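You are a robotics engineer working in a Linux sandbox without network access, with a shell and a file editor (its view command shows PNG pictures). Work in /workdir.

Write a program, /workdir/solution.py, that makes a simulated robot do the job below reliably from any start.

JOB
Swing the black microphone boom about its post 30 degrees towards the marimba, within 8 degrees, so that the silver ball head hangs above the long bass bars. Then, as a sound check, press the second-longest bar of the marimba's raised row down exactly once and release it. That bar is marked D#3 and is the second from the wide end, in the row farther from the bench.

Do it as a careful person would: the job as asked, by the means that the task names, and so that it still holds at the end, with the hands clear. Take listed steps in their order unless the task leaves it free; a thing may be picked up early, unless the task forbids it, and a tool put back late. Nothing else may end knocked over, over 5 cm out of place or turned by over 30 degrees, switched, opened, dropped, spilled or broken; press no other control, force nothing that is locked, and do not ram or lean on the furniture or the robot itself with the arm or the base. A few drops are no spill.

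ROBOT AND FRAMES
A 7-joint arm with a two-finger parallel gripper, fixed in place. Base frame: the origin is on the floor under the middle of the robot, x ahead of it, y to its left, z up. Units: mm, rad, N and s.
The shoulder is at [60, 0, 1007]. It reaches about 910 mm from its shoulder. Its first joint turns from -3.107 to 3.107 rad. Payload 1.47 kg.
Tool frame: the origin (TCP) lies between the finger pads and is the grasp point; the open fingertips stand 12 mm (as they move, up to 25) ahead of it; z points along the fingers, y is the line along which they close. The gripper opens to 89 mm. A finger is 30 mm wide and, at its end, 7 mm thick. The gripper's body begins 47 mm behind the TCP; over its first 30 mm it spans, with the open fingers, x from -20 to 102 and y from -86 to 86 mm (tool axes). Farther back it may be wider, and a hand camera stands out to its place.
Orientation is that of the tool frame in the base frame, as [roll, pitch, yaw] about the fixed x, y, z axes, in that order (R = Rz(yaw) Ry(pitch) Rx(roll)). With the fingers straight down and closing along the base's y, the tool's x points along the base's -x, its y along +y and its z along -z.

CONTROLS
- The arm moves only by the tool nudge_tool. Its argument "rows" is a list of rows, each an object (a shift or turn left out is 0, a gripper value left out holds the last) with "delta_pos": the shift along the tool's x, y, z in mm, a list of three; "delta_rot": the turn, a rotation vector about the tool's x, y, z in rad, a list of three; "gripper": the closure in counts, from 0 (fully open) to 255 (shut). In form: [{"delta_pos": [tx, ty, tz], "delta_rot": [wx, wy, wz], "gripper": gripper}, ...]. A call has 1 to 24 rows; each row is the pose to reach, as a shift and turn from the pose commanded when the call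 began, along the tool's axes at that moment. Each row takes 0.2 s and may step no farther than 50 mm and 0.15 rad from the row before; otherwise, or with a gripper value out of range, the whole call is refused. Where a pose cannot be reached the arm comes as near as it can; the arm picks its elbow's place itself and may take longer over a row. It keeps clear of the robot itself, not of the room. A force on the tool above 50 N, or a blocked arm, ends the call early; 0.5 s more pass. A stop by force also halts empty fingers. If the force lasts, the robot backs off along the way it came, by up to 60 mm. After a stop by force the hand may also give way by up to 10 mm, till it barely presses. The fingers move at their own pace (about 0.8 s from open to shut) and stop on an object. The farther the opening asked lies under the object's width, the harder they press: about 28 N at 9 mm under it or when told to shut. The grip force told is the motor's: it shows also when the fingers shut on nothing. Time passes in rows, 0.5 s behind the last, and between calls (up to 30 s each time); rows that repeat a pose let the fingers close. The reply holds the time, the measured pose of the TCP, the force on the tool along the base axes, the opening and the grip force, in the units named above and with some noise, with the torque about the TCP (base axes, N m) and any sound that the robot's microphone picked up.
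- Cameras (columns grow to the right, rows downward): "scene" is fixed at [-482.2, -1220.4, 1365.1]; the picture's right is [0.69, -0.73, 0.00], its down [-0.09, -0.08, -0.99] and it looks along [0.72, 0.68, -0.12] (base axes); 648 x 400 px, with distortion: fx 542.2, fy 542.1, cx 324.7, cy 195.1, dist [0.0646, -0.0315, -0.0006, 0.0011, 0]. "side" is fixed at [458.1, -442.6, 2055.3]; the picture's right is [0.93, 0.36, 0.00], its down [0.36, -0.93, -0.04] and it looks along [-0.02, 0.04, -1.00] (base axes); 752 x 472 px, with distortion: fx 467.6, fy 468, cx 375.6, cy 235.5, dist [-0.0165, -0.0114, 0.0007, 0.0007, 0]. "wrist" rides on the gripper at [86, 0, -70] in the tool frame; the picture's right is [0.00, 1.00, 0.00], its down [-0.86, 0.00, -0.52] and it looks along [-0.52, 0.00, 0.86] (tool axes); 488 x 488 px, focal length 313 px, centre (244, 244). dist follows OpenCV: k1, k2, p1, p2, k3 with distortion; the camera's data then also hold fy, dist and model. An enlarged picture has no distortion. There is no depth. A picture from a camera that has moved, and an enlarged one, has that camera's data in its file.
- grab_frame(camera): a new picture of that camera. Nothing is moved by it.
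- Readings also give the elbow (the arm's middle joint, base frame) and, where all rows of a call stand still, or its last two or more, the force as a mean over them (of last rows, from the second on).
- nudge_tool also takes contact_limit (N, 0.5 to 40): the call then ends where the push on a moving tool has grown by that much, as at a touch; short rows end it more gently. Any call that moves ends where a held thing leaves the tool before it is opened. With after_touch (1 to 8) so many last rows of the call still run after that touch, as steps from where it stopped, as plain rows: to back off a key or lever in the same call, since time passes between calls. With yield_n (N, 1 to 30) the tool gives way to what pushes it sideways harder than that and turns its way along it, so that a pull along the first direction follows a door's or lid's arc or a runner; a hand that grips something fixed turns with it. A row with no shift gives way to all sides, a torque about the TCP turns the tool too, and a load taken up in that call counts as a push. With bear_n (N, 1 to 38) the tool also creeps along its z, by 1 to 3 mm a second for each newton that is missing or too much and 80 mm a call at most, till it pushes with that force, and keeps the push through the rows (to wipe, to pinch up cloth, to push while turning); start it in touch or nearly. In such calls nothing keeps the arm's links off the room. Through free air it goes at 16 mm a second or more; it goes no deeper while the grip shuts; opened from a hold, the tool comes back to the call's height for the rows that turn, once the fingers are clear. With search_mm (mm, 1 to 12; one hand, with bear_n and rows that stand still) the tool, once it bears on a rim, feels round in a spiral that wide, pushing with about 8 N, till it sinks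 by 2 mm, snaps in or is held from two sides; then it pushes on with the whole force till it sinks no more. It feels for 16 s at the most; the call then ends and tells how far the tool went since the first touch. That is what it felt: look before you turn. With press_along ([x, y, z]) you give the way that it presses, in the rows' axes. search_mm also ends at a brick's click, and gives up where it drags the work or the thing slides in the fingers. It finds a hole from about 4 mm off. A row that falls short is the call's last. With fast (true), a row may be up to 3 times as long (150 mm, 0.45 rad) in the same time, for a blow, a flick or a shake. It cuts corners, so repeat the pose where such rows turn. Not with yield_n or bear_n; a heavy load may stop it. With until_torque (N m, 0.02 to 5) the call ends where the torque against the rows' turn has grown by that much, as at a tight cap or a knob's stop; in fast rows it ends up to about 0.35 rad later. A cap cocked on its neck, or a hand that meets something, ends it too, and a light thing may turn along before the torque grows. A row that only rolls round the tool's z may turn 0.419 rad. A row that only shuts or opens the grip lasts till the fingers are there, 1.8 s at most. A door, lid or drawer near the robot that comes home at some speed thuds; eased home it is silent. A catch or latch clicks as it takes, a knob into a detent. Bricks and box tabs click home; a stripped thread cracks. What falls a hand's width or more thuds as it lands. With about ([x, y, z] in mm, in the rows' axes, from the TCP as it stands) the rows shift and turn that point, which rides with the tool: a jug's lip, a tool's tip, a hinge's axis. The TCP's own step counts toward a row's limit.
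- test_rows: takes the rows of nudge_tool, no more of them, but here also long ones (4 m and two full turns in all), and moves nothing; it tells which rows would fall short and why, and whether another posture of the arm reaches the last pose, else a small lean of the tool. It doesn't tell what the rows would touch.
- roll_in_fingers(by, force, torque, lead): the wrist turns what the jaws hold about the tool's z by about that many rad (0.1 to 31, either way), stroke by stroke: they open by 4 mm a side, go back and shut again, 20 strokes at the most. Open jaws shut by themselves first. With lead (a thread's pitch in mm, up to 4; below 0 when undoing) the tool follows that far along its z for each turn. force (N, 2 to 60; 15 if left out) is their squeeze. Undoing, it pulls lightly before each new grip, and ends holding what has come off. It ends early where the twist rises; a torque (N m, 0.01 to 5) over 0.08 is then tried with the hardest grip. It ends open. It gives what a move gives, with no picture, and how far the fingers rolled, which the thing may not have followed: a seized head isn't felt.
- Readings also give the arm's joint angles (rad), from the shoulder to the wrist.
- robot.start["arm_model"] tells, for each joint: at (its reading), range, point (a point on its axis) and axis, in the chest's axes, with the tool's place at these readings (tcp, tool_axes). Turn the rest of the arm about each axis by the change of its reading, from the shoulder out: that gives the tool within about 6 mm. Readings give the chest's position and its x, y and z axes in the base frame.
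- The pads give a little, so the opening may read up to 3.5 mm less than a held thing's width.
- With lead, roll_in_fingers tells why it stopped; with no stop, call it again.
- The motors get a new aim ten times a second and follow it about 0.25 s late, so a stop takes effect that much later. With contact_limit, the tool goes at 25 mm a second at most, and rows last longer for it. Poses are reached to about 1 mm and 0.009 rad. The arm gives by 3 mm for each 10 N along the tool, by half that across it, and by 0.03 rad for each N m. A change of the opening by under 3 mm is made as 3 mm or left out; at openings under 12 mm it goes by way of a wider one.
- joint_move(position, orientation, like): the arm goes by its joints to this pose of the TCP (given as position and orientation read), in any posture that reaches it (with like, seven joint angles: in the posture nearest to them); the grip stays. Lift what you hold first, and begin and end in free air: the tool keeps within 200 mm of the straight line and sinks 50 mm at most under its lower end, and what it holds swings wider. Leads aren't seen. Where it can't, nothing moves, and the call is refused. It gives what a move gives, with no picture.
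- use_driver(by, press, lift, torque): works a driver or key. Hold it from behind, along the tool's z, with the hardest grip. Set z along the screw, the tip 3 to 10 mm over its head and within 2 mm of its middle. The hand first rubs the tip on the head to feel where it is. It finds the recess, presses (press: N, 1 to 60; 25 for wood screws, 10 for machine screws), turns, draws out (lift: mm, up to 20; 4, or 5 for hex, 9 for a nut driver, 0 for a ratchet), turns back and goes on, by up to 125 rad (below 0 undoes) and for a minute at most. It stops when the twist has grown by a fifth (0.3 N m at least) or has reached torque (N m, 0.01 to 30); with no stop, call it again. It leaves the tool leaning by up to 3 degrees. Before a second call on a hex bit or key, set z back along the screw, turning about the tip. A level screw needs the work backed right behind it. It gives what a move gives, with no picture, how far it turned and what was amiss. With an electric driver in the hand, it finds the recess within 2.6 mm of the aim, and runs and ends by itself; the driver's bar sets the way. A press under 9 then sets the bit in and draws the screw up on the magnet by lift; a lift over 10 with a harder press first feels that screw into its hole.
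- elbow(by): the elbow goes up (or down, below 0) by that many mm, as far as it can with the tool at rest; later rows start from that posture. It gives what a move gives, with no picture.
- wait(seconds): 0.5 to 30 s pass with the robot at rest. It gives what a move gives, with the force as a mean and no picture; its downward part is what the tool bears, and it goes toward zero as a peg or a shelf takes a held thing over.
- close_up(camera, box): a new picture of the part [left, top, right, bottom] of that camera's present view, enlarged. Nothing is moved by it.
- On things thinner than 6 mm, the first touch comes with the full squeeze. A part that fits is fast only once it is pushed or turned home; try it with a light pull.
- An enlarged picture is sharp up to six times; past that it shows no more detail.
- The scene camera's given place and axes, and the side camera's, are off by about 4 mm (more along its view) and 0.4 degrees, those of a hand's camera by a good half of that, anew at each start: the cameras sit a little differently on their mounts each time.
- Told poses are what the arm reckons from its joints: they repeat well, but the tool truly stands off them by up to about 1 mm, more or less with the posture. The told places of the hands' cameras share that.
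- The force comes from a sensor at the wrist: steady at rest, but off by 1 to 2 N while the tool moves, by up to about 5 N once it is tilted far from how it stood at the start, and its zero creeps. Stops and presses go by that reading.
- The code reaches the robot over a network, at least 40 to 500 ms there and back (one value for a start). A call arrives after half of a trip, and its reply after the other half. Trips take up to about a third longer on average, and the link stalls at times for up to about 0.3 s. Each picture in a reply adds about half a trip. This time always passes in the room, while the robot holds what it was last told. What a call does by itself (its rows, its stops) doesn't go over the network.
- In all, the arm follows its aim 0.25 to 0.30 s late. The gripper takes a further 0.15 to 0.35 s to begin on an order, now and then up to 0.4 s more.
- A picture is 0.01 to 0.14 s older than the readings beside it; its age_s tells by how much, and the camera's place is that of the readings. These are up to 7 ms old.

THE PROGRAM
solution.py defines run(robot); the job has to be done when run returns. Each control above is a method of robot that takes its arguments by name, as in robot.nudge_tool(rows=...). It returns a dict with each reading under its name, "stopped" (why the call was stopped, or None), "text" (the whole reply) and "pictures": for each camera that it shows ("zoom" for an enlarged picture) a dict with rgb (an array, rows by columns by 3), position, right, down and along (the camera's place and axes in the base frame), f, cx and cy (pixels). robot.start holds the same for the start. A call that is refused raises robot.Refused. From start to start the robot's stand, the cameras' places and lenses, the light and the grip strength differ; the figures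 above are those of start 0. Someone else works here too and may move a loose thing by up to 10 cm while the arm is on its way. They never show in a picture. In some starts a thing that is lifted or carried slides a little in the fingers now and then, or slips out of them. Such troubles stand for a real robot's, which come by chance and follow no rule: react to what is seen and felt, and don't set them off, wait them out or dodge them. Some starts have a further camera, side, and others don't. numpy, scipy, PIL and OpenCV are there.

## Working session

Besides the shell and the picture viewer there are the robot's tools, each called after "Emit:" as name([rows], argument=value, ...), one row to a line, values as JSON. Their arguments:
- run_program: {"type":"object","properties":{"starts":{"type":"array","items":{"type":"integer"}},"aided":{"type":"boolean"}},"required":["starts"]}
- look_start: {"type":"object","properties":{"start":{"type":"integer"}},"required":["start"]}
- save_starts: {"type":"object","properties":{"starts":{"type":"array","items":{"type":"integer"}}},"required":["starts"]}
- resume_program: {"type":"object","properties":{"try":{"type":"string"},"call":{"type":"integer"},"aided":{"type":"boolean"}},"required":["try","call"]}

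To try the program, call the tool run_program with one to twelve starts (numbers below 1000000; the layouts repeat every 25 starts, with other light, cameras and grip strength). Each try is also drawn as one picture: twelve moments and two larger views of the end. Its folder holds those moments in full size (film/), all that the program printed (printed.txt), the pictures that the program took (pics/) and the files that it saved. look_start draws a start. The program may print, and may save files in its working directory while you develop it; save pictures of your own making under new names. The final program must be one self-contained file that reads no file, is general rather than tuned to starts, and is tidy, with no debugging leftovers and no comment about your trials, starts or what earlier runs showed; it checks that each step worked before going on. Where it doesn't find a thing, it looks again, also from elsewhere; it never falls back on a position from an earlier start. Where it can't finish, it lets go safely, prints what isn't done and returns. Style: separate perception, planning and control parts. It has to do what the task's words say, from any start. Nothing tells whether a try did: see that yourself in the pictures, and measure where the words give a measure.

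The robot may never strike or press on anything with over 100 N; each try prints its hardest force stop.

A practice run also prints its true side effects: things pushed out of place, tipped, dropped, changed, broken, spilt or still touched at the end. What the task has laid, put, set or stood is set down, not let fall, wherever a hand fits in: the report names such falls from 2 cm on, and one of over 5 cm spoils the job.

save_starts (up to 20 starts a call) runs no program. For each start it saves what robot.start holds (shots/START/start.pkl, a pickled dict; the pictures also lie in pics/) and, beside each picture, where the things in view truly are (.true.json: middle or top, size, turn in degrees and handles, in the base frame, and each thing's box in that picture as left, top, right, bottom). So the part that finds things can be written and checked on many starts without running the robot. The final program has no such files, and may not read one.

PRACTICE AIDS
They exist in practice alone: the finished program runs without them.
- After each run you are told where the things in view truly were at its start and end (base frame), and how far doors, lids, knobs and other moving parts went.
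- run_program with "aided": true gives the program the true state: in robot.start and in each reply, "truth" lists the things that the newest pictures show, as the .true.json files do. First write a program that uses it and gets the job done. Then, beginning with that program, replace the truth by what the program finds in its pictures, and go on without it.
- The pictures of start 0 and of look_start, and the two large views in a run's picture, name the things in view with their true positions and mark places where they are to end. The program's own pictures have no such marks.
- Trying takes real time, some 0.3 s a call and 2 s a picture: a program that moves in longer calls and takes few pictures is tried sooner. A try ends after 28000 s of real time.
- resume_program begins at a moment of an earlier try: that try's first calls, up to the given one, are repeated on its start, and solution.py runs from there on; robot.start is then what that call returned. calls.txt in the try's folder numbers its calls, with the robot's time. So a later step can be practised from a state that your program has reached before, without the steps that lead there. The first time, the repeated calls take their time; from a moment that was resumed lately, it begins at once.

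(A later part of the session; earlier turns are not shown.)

```bash
cd /workdir && ls && cat parts/perception.py
```

```text
data.py
kin.py
mont.py
mp.py
parts
pics
runs
shots
solution.py
start0
summ.py
test_bar.py
test_boom.py
view
"""Swing the microphone boom over the marimba, then press the bar D#3 once.

Perception fits the boom's shape and counts the marimba's bars in pictures from
the hand camera, planning turns these into hand poses, and control carries them
out and checks each step.  Lengths are mm, angles rad, forces N.
"""
from dataclasses import dataclass, replace

import cv2
import numpy as np
from scipy import ndimage, optimize
from scipy.spatial.transform import Rotation

UP = np.array([0.0, 0.0, 1.0])


class Unfinished(Exception):
    """A step did not work, so the job cannot go on."""


def level(angle):
    """The level unit vector(s) with this heading."""
    return np.stack([np.cos(angle), np.sin(angle), np.zeros_like(angle)], axis=-1)


def heading_of(vector):
    return np.arctan2(vector[..., 1], vector[..., 0])


def unit(vector):
    return vector / (np.linalg.norm(vector, axis=-1, keepdims=True) + 1e-9)


def ramp(values, zero, one):
    return np.clip((values - zero) / (one - zero), 0, 1).astype(np.float32)


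def wrapped(angle):
    return (angle + np.pi) % (2 * np.pi) - np.pi


# =============================================================================
# Perception: pictures
# =============================================================================

# The part of the hand camera's picture that the open hand leaves free, as
# (right, down) from the centre in focal lengths; the left half is its mirror.
FREE_OUTLINE = [(0.0, -1.0), (1.0, -1.0), (1.0, 0.58), (0.50, 0.10), (0.39, 0.10),
                (0.31, 0.36), (0.43, 0.64), (0.0, 0.64)]


class View:
    """One picture of the hand camera, with maps of its edges and of brown wood."""

    def __init__(self, picture):
        self.rgb = np.ascontiguousarray(picture["rgb"], dtype=np.uint8)
        self.position = np.array(picture["position"], float)
        self.axes = np.array([picture[name] for name in ("right", "down", "along")], float)
        self.focal = float(picture["f"])
        self.centre = np.array([picture["cx"], picture["cy"]]) - 0.5
        self.free = self._free_mask()
        self.sharp_edges = self._edge_map()
        self.soft_edges = 1.5 * cv2.GaussianBlur(self.sharp_edges, (0, 0), 1.5)
        self.wood, self.dark, self.neutral = self._colour_maps()

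    def _free_mask(self):
        half = np.array(FREE_OUTLINE)
        outline = np.vstack([half, half[::-1] * [-1, 1]]) * self.focal + self.centre
        mask = np.zeros(self.rgb.shape[:2], np.float32)
        cv2.fillPoly(mask, [np.round(outline).astype(np.int32)], 1.0)
        return mask

    def _edge_map(self):
        """Cosine and sine of twice each edge's normal angle, whatever its contrast."""
        tone = cv2.GaussianBlur(np.sqrt(self.rgb.astype(np.float32) + 10), (0, 0), 0.8)
        gx, gy = (cv2.Sobel(tone, cv2.CV_32F, *order, scale=1 / 8) for order in ((1, 0), (0, 1)))
        xx, yy, xy = (cv2.GaussianBlur((a * b).mean(axis=2), (0, 0), 0.6)
                      for a, b in ((gx, gx), (gy, gy), (gx, gy)))
        strongest = cv2.dilate(xx + yy, np.ones((5, 5), np.uint8))
        return np.dstack([xx - yy, 2 * xy]) / (strongest + 0.02)[..., None]

    def _colour_maps(self):
        """Maps from 0 to 1 of brown wood, of dark things, and of grey without a green tinge."""
        free = self.free > 0
        red, green, _ = cv2.split(cv2.GaussianBlur(self.rgb.astype(np.float32), (0, 0), 0.7))
        ratio = cv2.GaussianBlur((red + 5) / (green + 5), (0, 0), 1.2)
        light = ratio[free & (green >= np.median(green[free]))]
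        white = np.median(light[light < 1.12 * np.percentile(light, 20)])
        excess = red - white * green
        brown = free & (ratio > 1.2 * white) & (red > 40)
        wood = ramp(excess / np.median(excess[brown]), 0.3, 0.8) if brown.sum() > 500 else np.zeros_like(red)
        lightness = cv2.GaussianBlur(green, (0, 0), 1.3) / np.percentile(green[free], 85)
        dark = ramp(lightness, 0.9, 0.65) * ramp(ratio / white, 1.25, 1.15)
        return wood, dark, ramp(ratio / white, 0.90, 0.97)

    def sample(self, image, points):
        """The image's values at points of the room, and which of them are in sight."""
        local = (points - self.position) @ self.axes.T
        depth = local[..., 2:]
        pixels = np.where(depth > 1, self.focal * local[..., :2] / np.maximum(depth, 1) + self.centre, -9)
        pixels = pixels.astype(np.float32).reshape(-1, points.shape[-2], 2)
        values = cv2.remap(image, pixels, None, cv2.INTER_LINEAR)
        seen = cv2.remap(self.free, pixels, None, cv2.INTER_LINEAR) > 0.99
        return values.reshape(points.shape[:-1] + image.shape[2:]), seen.reshape(points.shape[:-1])

    def straight_edges(self, shortest=30):
        """The rays through both ends of each long straight edge."""
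        grey = cv2.cvtColor(self.rgb, cv2.COLOR_RGB2GRAY)
        found = cv2.createLineSegmentDetector().detect(grey)[0]
        if found is None:
            return np.zeros((0, 2, 3))
        ends = found.reshape(-1, 2, 2)
        column, row = ends.mean(axis=1).astype(int).T
        ends = ends[(np.linalg.norm(ends[:, 0] - ends[:, 1], axis=1) > shortest) & (self.free[row, column] > 0)]
        return np.dstack([(ends - self.centre) / self.focal, np.ones(ends.shape[:2])]) @ self.axes


# =============================================================================
# Perception: the boom
# =============================================================================

# The boom's shape as cylinders (from, to, radius), measured from the hinge:
# along the boom, and upward along the post.
TUBE_RADIUS = 8.7
BOOM_SHAPE = [(-155, -95, 20.0),            # counterweight
              (-80, -25, TUBE_RADIUS),
              (25, 130, TUBE_RADIUS),
              (130, 250, 12.3),             # sleeve
              (250, 483, TUBE_RADIUS),      # bare tube, where the hand grips
              (483, 517, 12.5),             # clutch
              (517, 545, 6.5),
              (545, 600, 10.5),             # extension
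              (600, 700, 7.3)]
POST_SHAPE = [(-190, -40, 12.0), (-35, 12, 17.0)]
HEAD_REACH = 810                # from the hinge to the far side of the ball head
BOOM_HEIGHTS = np.arange(960, 1280, 8.0)
SEE_THROUGH = 0.4
CHANCE_EDGE = 0.15              # edge evidence that clutter gives, too


@dataclass(frozen=True)
class Boom:
    hinge: np.ndarray
    heading: float

    def point(self, reach):
        return self.hinge + reach * level(self.heading)


def stations(shape, step):
    """Evenly spaced places along a row of cylinders, and the radius at each."""
    return np.array([(at, radius) for start, end, radius in shape
                     for at in np.arange(start + step / 2, end, step)]).T


def outline_support(views, centres, axes, radii, soft):
    """For rows of cylinder slices: how many look dark grey between two edges, and how many are in sight."""
    support = count = 0.0
    for view in views:
        side = unit(np.cross(axes, centres - view.position))
        nx, ny = np.moveaxis(unit(side @ view.axes[:2].T), -1, 0)
        outlined, in_sight = 1.0, True
        for sign in (-1, 1):
            edge, seen = view.sample(view.soft_edges if soft else view.sharp_edges,
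                                     centres + sign * radii[:, None] * side)
            aligned = edge[..., 0] * (nx * nx - ny * ny) + edge[..., 1] * 2 * nx * ny
            outlined = outlined * np.sqrt(np.maximum(aligned, 0.03))
            in_sight = in_sight & seen
        dark, neutral = view.sample(view.dark, centres)[0], view.sample(view.neutral, centres)[0]
        evidence = outlined * dark * neutral - CHANCE_EDGE - SEE_THROUGH * (1 - dark)
        support = support + (evidence * in_sight).sum(axis=-1)
        count = count + in_sight.sum(axis=-1)
    return support, count


def boom_support(views, hinges, headings, step=5.0, soft=False):
    """The mm of outline that support each pose of boom and post, and the mm in sight."""
    hinges, axes = np.atleast_2d(hinges)[:, None], level(np.atleast_1d(headings))[:, None]
    total = 0.0
    for shape, axis in ((BOOM_SHAPE, axes), (POST_SHAPE, UP)):
        at, radii = stations(shape, step)
        total = total + np.array(np.broadcast_arrays(
            *outline_support(views, hinges + at[:, None] * axis, axis, radii, soft), np.zeros(len(axes)))[:2])
    return step * total


def tube_candidates(views, most=30):
    """Level tubes (a point and a heading) that have one straight edge and show in the other views."""
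    candidates = []
    along = np.linspace(0, 1, 8)[:, None]
    for view in views:
        rays = view.straight_edges()
        rays = rays[(rays[..., 2] < -0.2).all(axis=1)]
        if len(rays) == 0:
            continue
        drop = np.repeat(BOOM_HEIGHTS, 2) - view.position[2]
        ends = view.position + rays[:, None] / rays[:, None, :, 2:] * drop[:, None, None]
        axes = unit(ends[:, :, 1:] - ends[:, :, :1])
        side = unit(np.cross(rays[:, 0], rays[:, 1]))[:, None, None]
        offset = np.tile([-TUBE_RADIUS, TUBE_RADIUS], len(BOOM_HEIGHTS))[:, None, None]
        centres = ends[:, :, :1] * (1 - along) + ends[:, :, 1:] * along + offset * side
        support, _ = outline_support(views, centres, axes, np.full(len(along), TUBE_RADIUS), soft=True)
        candidates += [(support[i, k], centres[i, k].mean(axis=0), heading_of(axes[i, k, 0]))
                       for i, k in enumerate(support.argmax(axis=1))]
    candidates.sort(key=lambda candidate: -candidate[0])
    return [candidate[1:] for candidate in candidates[:most]]


def refine_boom(views, boom, soft):
    """The best-supported pose near this one, with its support."""
    lever = 400.0
    frame = np.array([3 * level(boom.heading), level(boom.heading + np.pi / 2), UP])

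    def moved(x):
        return Boom(boom.hinge + x[:3] @ frame, boom.heading + (x[3] - x[1]) / lever)

    def cost(x):
        pose = moved(x)
        return -boom_support(views, pose.hinge, pose.heading, 10.0 if soft else 4.0, soft)[0, 0]

    simplex = np.vstack([np.zeros(4), (5.0 if soft else 2.0) * np.eye(4)])
    fit = optimize.minimize(cost, np.zeros(4), method="Nelder-Mead",
                            options={"initial_simplex": simplex, "xatol": 0.3, "fatol": 3.0, "maxfev": 200})
    return moved(fit.x), -fit.fun


def slide_boom(views, point, heading):
    """The best place for the boom's shape on the line through this point, with its support."""
    reach = np.tile(np.arange(-100, 700, 12.0), 2)
    headings = heading + np.repeat([0, np.pi], len(reach) // 2)
    hinges = point - reach[:, None] * level(headings)
    support = boom_support(views, hinges, headings, step=15.0, soft=True)[0]
    best = support.argmax()
    return Boom(hinges[best], headings[best]), support[best]


def best_first(fits):
    return [boom for boom, _ in sorted(fits, key=lambda fit: -fit[1])]


def find_boom(views):
    """The boom, or None unless several views agree on it."""
    rough = best_first(slide_boom(views, *tube) for tube in tube_candidates(views))
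    if not rough:
        return None
    fits=[refine_boom(views, boom, soft=True) for boom in rough[:12]]
    boom = best_first(fits)[0]
    boom, _ = slide_boom(views, boom.point(300), boom.heading)
    for soft in (True, False):
        boom, _ = refine_boom(views, boom, soft)
    each = np.array([boom_support([view], boom.hinge, boom.heading)[:, 0] for view in views])
    support, in_sight = each.sum(axis=0)
    find_boom.dbg = (each[:, 0].round(), support, support / in_sight)
    return boom if (each[:, 0] > 100).sum() >= 2 and support > 0.2 * in_sight else None


def track_boom(views, boom, span=np.radians(45)):
    """The boom's present heading about its known hinge, or None if it doesn't show."""
    headings = boom.heading + np.arange(-span, span, np.radians(0.15))
    support, in_sight = boom_support(views, boom.hinge, headings, soft=True)
    best = support.argmax()
    track_boom.dbg = (support[best], support[best] / (in_sight[best]+1), support[abs(headings-headings[best])>0.06].max())
    if support[best] < max(100, 0.12 * in_sight[best]):
        return None
    return replace(boom, heading=headings[best])


# =============================================================================
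# Perception: the marimba
# =============================================================================

BAR_HEIGHTS = np.arange(660, 1020, 15.0)
CELL = 2.0                      # of the maps in which bars are counted


@dataclass(frozen=True)
class Bar:
    end: np.ndarray             # middle of the top's edge at the free end
    inward: np.ndarray          # along the bar, towards the lower row
    treble: np.ndarray          # across the bar, towards the narrow end
    length: float
    pitch: float                # from bar to bar

    def point(self, distance):
        return self.end + distance * self.inward


def grid(origin, first, second, columns, rows):
    return origin + columns[None, :, None] * first + rows[:, None, None] * second


def wood_samples(views, points):
    wood, seen = (np.array(part) for part in zip(*(view.sample(view.wood, points) for view in views)))
    return wood * seen, seen


def wood_plan(views, points):
    """The mean of what the views show of wood at these points; NaN where none sees them."""
    wood, seen = wood_samples(views, points)
    return np.where(seen.any(axis=0), wood.sum(axis=0) / np.maximum(seen.sum(axis=0), 1), np.nan)


def wood_height(views, points, heights):
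    """The height at which the views agree best on the wood's outline."""
    def agreement(height):
        wood, seen = wood_samples(views, points * [1, 1, 0] + height * UP)
        squares = (wood ** 2).sum(axis=0)
        return (wood.sum(axis=0) ** 2 - squares).sum() / (((seen.sum(axis=0) - 1) * squares).sum() + 1)
    return max(heights, key=agreement)


def find_keyboard(views):
    """The middle of the largest patch of wood and the direction across its bars, or None."""
    span = np.arange(-1300, 1300, 12.0)
    points = grid(np.zeros(3), level(0.0), level(np.pi / 2), span, span)
    points = points + wood_height(views, points, BAR_HEIGHTS) * UP
    patches, count = ndimage.label(ndimage.binary_closing(wood_plan(views, points) > 0.4, iterations=2))
    if count == 0:
        return None
    middle = points[patches == 1 + np.bincount(patches.ravel())[1:].argmax()].mean(axis=0)
    span = np.arange(-400, 400, CELL)
    points = grid(middle, level(0.0), level(np.pi / 2), span, span)
    gy, gx = np.gradient(ndimage.gaussian_filter(wood_plan(views, points), 1.5))
    rough = np.angle(np.nansum((gx + 1j * gy) ** 2)) / 2

    def stripiness(angle):
        plan = wood_plan(views, grid(middle, level(angle), level(angle + np.pi / 2), span, span[::4]))
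        return (np.nansum(np.diff(plan, axis=1), axis=0) ** 2).sum()
    return middle, level(max(rough + np.radians(np.arange(-5, 5.1, 0.5)), key=stripiness))


def wood_runs(profile, bridge=16.0):
    """(start, end) in cells of each stretch of wood; the slits between neighbouring bars are bridged."""
    wood = ndimage.binary_closing(profile > 0.5, np.ones(int(bridge / CELL) | 1))
    runs = np.flatnonzero(np.diff(np.r_[0, wood, 0])).reshape(-1, 2)
    return runs[(runs[:, 1] - runs[:, 0]) * CELL > 25]


def bass_groups(profile):
    """The first two runs, if after a clear stretch they are a group of two bars, a gap, and one of three."""
    runs = wood_runs(profile)
    if len(runs) < 2:
        return None
    (a, b), (c, d) = runs[:2]
    pair = b - a
    clear_before = a > pair and not np.isnan(profile[a - pair:d + 4]).any()
    fits = 80 < pair * CELL < 170 and 0.3 < (c - b) / pair < 0.75 and 1.25 < (d - c) / pair < 1.7
    return runs[:2].ravel() if clear_before and fits else None


def count_bars(views, middle, treble):
    """The raised row's second bar, counting in this direction, or None if the groups don't fit."""
    span = np.arange(-1000, 1000, CELL)
    along = np.cross(UP, treble)
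    plan = wood_plan(views, grid(middle, treble, along, span, span))
    groups = {row: bass_groups(plan[row - 5:row + 5].mean(axis=0)) for row in range(5, len(span) - 5, 5)}
    groups = {row: edges for row, edges in groups.items() if edges is not None}
    if len(groups) < 8:
        return None
    edges = np.median(list(groups.values()), axis=0)
    row = int(np.median([row for row, found in groups.items() if np.abs(found - edges).max() < 6] or [0]))
    pitch = (edges[1] - edges[0]) / 2
    column, gap_column = int(edges[1] - pitch / 2), int(edges[1:3].mean())

    def lengthwise(at):
        return wood_runs(plan[:, at - 8:at + 8].mean(axis=1), bridge=60.0)
    bar = next((run for run in lengthwise(column) if run[0] < row < run[1]), None)
    lower_row = max(lengthwise(gap_column), key=np.ptp, default=None)
    if bar is None or lower_row is None:
        return None
    # Through the gap beside the bar, wood shows only where the lower row begins.
    sign = 1 if lower_row[0] > row else -1
    end, root = (bar[0], lower_row[0]) if sign > 0 else (bar[1], lower_row[1])
    if not 200 < sign * (root - end) * CELL < 600:
        return None
    place = middle + (span[0] + (column - 0.5) * CELL) * treble + (span[0] + (end - 0.5) * CELL) * along
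    return Bar(place, sign * along, treble, abs(root - end) * CELL, pitch * CELL)


def find_bar(views):
    """D#3, the second bar of the raised row from the wide end, or None."""
    keyboard = find_keyboard(views)
    if keyboard is None:
        return None
    middle, across = keyboard
    found = [bar for bar in (count_bars(views, middle, sign * across) for sign in (1, -1)) if bar]
    if len(found) != 1:
        return None
    bar = found[0]
    raised = grid(bar.end, bar.treble, bar.inward,
                  np.arange(-bar.pitch, 7 * bar.pitch, CELL), np.arange(-50, 0.7 * bar.length, CELL))
    height = wood_height(views, raised, middle[2] + np.arange(-30, 60, 2.0))
    return count_bars(views, np.r_[middle[:2], height], bar.treble)


def recentre_bar(view, bar, distance):
    """The bar, corrected sideways by a close picture of the place to press, or None if it isn't there."""
    span = np.arange(-4 * bar.pitch, 3 * bar.pitch, CELL)
    plan = wood_plan([view], grid(bar.point(distance), bar.treble, bar.inward, span, np.arange(-15, 15, CELL)))
    for start, end in wood_runs(plan.mean(axis=0)):
        pair = (end - start) * CELL
        shift = span[0] + (end - 0.5) * CELL - pair / 4
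        if abs(pair / (2 * bar.pitch) - 1) < 0.15 and abs(shift) < 0.5 * bar.pitch:
            return replace(bar, end=bar.end + shift * bar.treble)
    return None
```

```bash
cd /workdir && cat parts/aided_v1.py; cat kin.py; cat data.py test_boom.py test_bar.py; ls runs
```

```text
import numpy as np
from scipy.spatial.transform import Rotation as Rot
np.set_printoptions(precision=2,suppress=True,linewidth=200)
UP=np.array([0,0,1.])
NEUTRAL=np.diag([1.,-1,-1])
def rz(a): return Rot.from_rotvec([0,0,a]).as_matrix()
class Arm:
    def __init__(s,robot):
        s.robot=robot; s.take(robot.start)
        s.base=np.array([60.,0,0])
    def take(s,r):
        s.r=r; s.p=np.array(r['position'],float); s.R=Rot.from_euler('xyz',r['orientation']).as_matrix(); s.q=np.array(r['joint angles'])
        return r
    def rows(s,poses,g=None):
        out=[]
        for p,R in poses:
            row={'delta_pos':(s.R.T@(p-s.p)).tolist(),'delta_rot':Rot.from_matrix(s.R.T@R).as_rotvec().tolist()}
            if g is not None: row['gripper']=g
            out.append(row)
        return out
    def follow(s,poses,g=None,**kw):
        for i in range(0,len(poses),20):
            r=s.take(s.robot.nudge_tool(rows=s.rows(poses[i:i+20],g),**kw))
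            print('t',r['t'],'p',s.p,'err',s.p-poses[i:i+20][-1][0],'F',r['contact_force'],'T',r['torque'],'w',r['width'],r['gripper_force'],'q',s.q,'el',r['elbow'],r['stopped'],list(r['pictures']))
            if r['stopped']: print(r['text']); break
        return r
    def polar(s,p,R):
        d=p-s.base; az=np.arctan2(d[1],d[0]); L=rz(-az)@R
        ax=np.cross(-UP,L[:,2]); sw=ax/max(np.linalg.norm(ax),1e-9)*np.arctan2(np.linalg.norm(ax),-L[2,2])
        T=NEUTRAL.T@Rot.from_rotvec(-sw).as_matrix()@L
        return np.array([az,np.hypot(d[0],d[1]),p[2],sw[0],sw[1],np.arctan2(T[1,0],T[0,0])])
    def unpolar(s,c):
        return s.base+[c[1]*np.cos(c[0]),c[1]*np.sin(c[0]),c[2]], rz(c[0])@Rot.from_rotvec([c[3],c[4],0]).as_matrix()@NEUTRAL@rz(c[5])
    def travel(s,p,R,g=None):
        a=s.polar(s.p,s.R); b=s.polar(p,R)
        a[5]+=2*np.pi*np.round((s.q[6]-a[5])/2/np.pi)
        print('polar',a,b)
        for n in range(1,200):
            poses=[s.unpolar(a+(b-a)*k/n) for k in range(n+1)]
            if all(np.linalg.norm(u[0]-v[0])<40 and Rot.from_matrix(u[1].T@v[1]).magnitude()<0.12 for u,v in zip(poses,poses[1:])): break
        return s.follow(poses[1:],g)
    def line(s,p,R=None,step=30,g=None,**kw):
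        R=s.R if R is None else R
        w=Rot.from_matrix(s.R.T@R).as_rotvec()
        n=int(max(1,np.ceil(np.linalg.norm(p-s.p)/step),np.ceil(np.linalg.norm(w)/0.1)))
        return s.follow([(s.p+(p-s.p)*k/n,s.R@Rot.from_rotvec(w*k/n).as_matrix()) for k in range(1,n+1)],g,**kw)
def run(robot):
    T={t['name']:t for t in robot.start['truth']}
    arm=Arm(robot)
    arm.line(arm.p+[0,0,50])
    def look(az,r,z=1440,tilt=52):
        arm.travel(*arm.unpolar(np.array([az,r,z,0,-np.radians(tilt),0])))
        r=robot.grab_frame(camera='wrist')
        T.update({t['name']:t for t in r['truth']})
    S=list(zip([75,50,25,0,-25,-50,-75],[400,520,400,520,400,520,400]))
    if arm.p[1]<0: S=S[::-1]
    for az,r in S: look(np.radians(az),r)
    piv=np.array(T['microphone boom']['pivot']); d=np.array(T['boom clutch']['centre'])-piv; th0=np.arctan2(d[1],d[0])
    import json; json.dump(T,open('truth.json','w'))
    def grasp(th,back=0,r=370,tilt=np.radians(48)):
        d=np.array([np.cos(th),np.sin(th),0]);n=np.array([d[1],-d[0],0]);z=n*np.sin(tilt)-UP*np.cos(tilt)
        return piv+r*d-back*z,np.c_[-d,np.cross(z,-d),z]
    p,R=grasp(th0,120)
    arm.travel(p+[0,0,120],R); robot.grab_frame(camera='wrist')
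    arm.line(p,R); robot.grab_frame(camera='wrist')
    arm.line(*grasp(th0),step=8,contact_limit=8)
    arm.follow([(arm.p,arm.R)],g=255)
    for k in range(3):
        arm.follow([grasp(th0-np.radians(a)) for a in np.arange(1,11)+10*k])
    arm.follow([(arm.p,arm.R)],g=0)
    arm.line(*grasp(th0-np.radians(30),120))
    arm.line(arm.p+[0,0,100])
    c=arm.polar(*grasp(th0-np.radians(30)))
    look(c[0],480); 
    bar=np.array(T['bass d sharp bar']['centre']); v=np.array([np.cos(th0+np.radians(10)),np.sin(th0+np.radians(10)),0])
    n=np.array([v[1],-v[0],0]); t=np.radians(30); z=n*np.sin(t)-UP*np.cos(t); R=np.c_[np.cross(-v,z),-v,z]
    p=bar+100*v; tip=R@[-15,0,25]; p=p-tip
    c2=arm.polar(p,R)
    look((c[0]+c2[0])/2,420); look(c2[0],520)
    arm.travel(p+[0,0,260]-80*n,R); robot.grab_frame(camera='wrist')
    arm.line(p+[0,0,160],R); robot.grab_frame(camera='wrist')
    arm.line(p+[0,0,40],R,g=255)
    arm.line(p+[0,0,18],R,step=5)
    for k in range(20):
        r=arm.take(robot.nudge_tool(rows=[{'delta_pos':(arm.R.T@[0,0,-3.]).tolist()}]))
        print('P',r['position'],r['contact_force'],r['torque'],r['stopped'],[k for k in r if k not in robot.start],[t['now'] for t in r.get('truth',[]) if 'bar' in t['name']][:1])
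        if r['contact_force'][2]>31: break
    print(r['text'])
    arm.line(p+[0,0,160],R); print(arm.r['text'])
    arm.line(p+[0,0,260]-80*n,R)
import pickle,numpy as np
from scipy.spatial.transform import Rotation as Rot
from scipy.optimize import least_squares
st=pickle.load(open('/workdir/shots/0/start.pkl','rb')); M=st['arm_model']
AT=np.array(M['at']);P=np.array(M['point'])+[0,0,1007];A=np.array(M['axis']);A/=np.linalg.norm(A,axis=1)[:,None];RG=np.array(M['range'])
def fk(q):
    R=np.eye(3);t=np.zeros(3);pts=[]
    for i in range(7):
        pts.append(R@P[i]+t)
        Ri=Rot.from_rotvec(A[i]*(q[i]-AT[i])).as_matrix()
        t=R@(P[i]-Ri@P[i])+t;R=R@Ri
    return R@(np.array(M['tcp'])+[0,0,1007])+t,R@np.array(M['tool_axes']).T,np.array(pts)
def ik(p,Rm,q0):
    def f(q):
        a,b,_=fk(q); return np.r_[a-p,300*Rot.from_matrix(b@Rm.T).as_rotvec(),0.5*(q-q0)]
    r=least_squares(f,np.clip(q0,RG[:,0]+1e-3,RG[:,1]-1e-3),bounds=(RG[:,0],RG[:,1]))
    return r.x,np.linalg.norm(r.fun[:6])
if __name__=='__main__':
    np.set_printoptions(precision=2,suppress=True,linewidth=160)
    for s in range(25):
        print(s,pickle.load(open(f'shots/{s}/start.pkl','rb'))['joint angles'])
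    for piv,th0 in [((270,-850),80),((220,-850),80),((320,-900),80),((863,-481),125)]:
      for r in (220,370):
        for tilt in (30,45,60,75):
            out=[]
            q=np.array([-1,0.3,0,1.6,0,0.8,0.5])
            for th in (th0,th0-15,th0-33):
                d=np.array([np.cos(np.radians(th)),np.sin(np.radians(th)),0]);n=np.array([d[1],-d[0],0])
                z=n*np.sin(np.radians(tilt))-np.array([0,0,1])*np.cos(np.radians(tilt))
                Rm=np.c_[d,np.cross(z,d),z]
                q,e=ik(np.r_[piv,1116]+r*d,Rm,q); out.append(f'{e:5.1f} q4 {q[3]:.2f} q5 {q[4]:.2f} q6 {q[5]:.2f} q7 {q[6]:.2f}')
            print(piv,r,tilt,' | '.join(out))
import json,glob,cv2,numpy as np,os
def load(f):
    d=json.load(open(f[:-4]+'.json')); d['rgb']=cv2.imread(f)[...,::-1].copy(); d['name']=f
    for k in ('position','right','down','along'): d[k]=np.array(d[k],float)
    return d
def wrist(run): return [load(f) for f in sorted(glob.glob(run+'/pics/*_wrist.png'))]
def proj(c,P):
    d=P-c['position']; z=d@c['along']
    return np.stack([c['cx']+c['f']*(d@c['right'])/z,c['cy']+c['f']*(d@c['down'])/z],-1)
import sys,time,json,glob,numpy as np
sys.path.insert(0,'parts')
from perception import *
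from data import wrist
np.set_printoptions(precision=1,suppress=True,linewidth=200)
for run in sys.argv[1:]:
    T=json.load(open(run+'/truth.json')); piv=np.array(T['microphone boom']['pivot']); d=np.array(T['boom clutch']['centre'])-piv; th0=np.arctan2(d[1],d[0])
    V=[View(p) for p in wrist(run)]
    t=time.time(); b=find_boom(V[1:8]); dt=time.time()-t
    if b is None: print(run,'NONE',find_boom.dbg); continue
    e=b.hinge-piv
    print(run,'%.1fs'%dt,'err',np.array([e@level(th0),e@level(th0+np.pi/2),e[2]]),'deg %.2f'%np.degrees(wrapped(b.heading-th0)),find_boom.dbg)
    for idx in ([8],[9],[10],[11],[10,11,12]):
        c=track_boom([V[i] for i in idx],b); print('    ',idx,c and '%.2f'%np.degrees(wrapped(c.heading-b.heading)),np.array(track_boom.dbg)*[1,100,1],end='')
    print()
import sys,time,json,glob,numpy as np
sys.path.insert(0,'parts')
from perception import *
from data import wrist
np.set_printoptions(precision=1,suppress=True,linewidth=200)
for run in sys.argv[1:]:
    T=json.load(open(run+'/truth.json')); piv=np.array(T['microphone boom']['pivot']); d=np.array(T['boom clutch']['centre'])-piv; th0=np.arctan2(d[1],d[0])
    c=np.array(T['bass d sharp bar']['centre']); v=level(th0+np.radians(10)); u=level(th0-np.radians(80))
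    V=[View(p) for p in wrist(run)]
    t=time.time(); b=find_bar(V[1:8]); dt=time.time()-t
    if b is None: print(run,'NONE',find_keyboard(V[1:8])); continue
    e=b.point(100)-c
    r=recentre_bar(V[13],b,100)
    print(run,'%.1fs'%dt,'err u,v,z',np.array([e@u,e@v,e[2]]),'dir %.2f'%np.degrees(np.arcsin(b.inward@u)),'%.2f %.2f'%(b.inward@v,b.treble@u),b.length,b.pitch,'rec',r and '%.1f'%((r.point(100)-c)@u))
003_start0
004_start6
005_start0
005_start10
005_start12
005_start2
005_start4
005_start8
```

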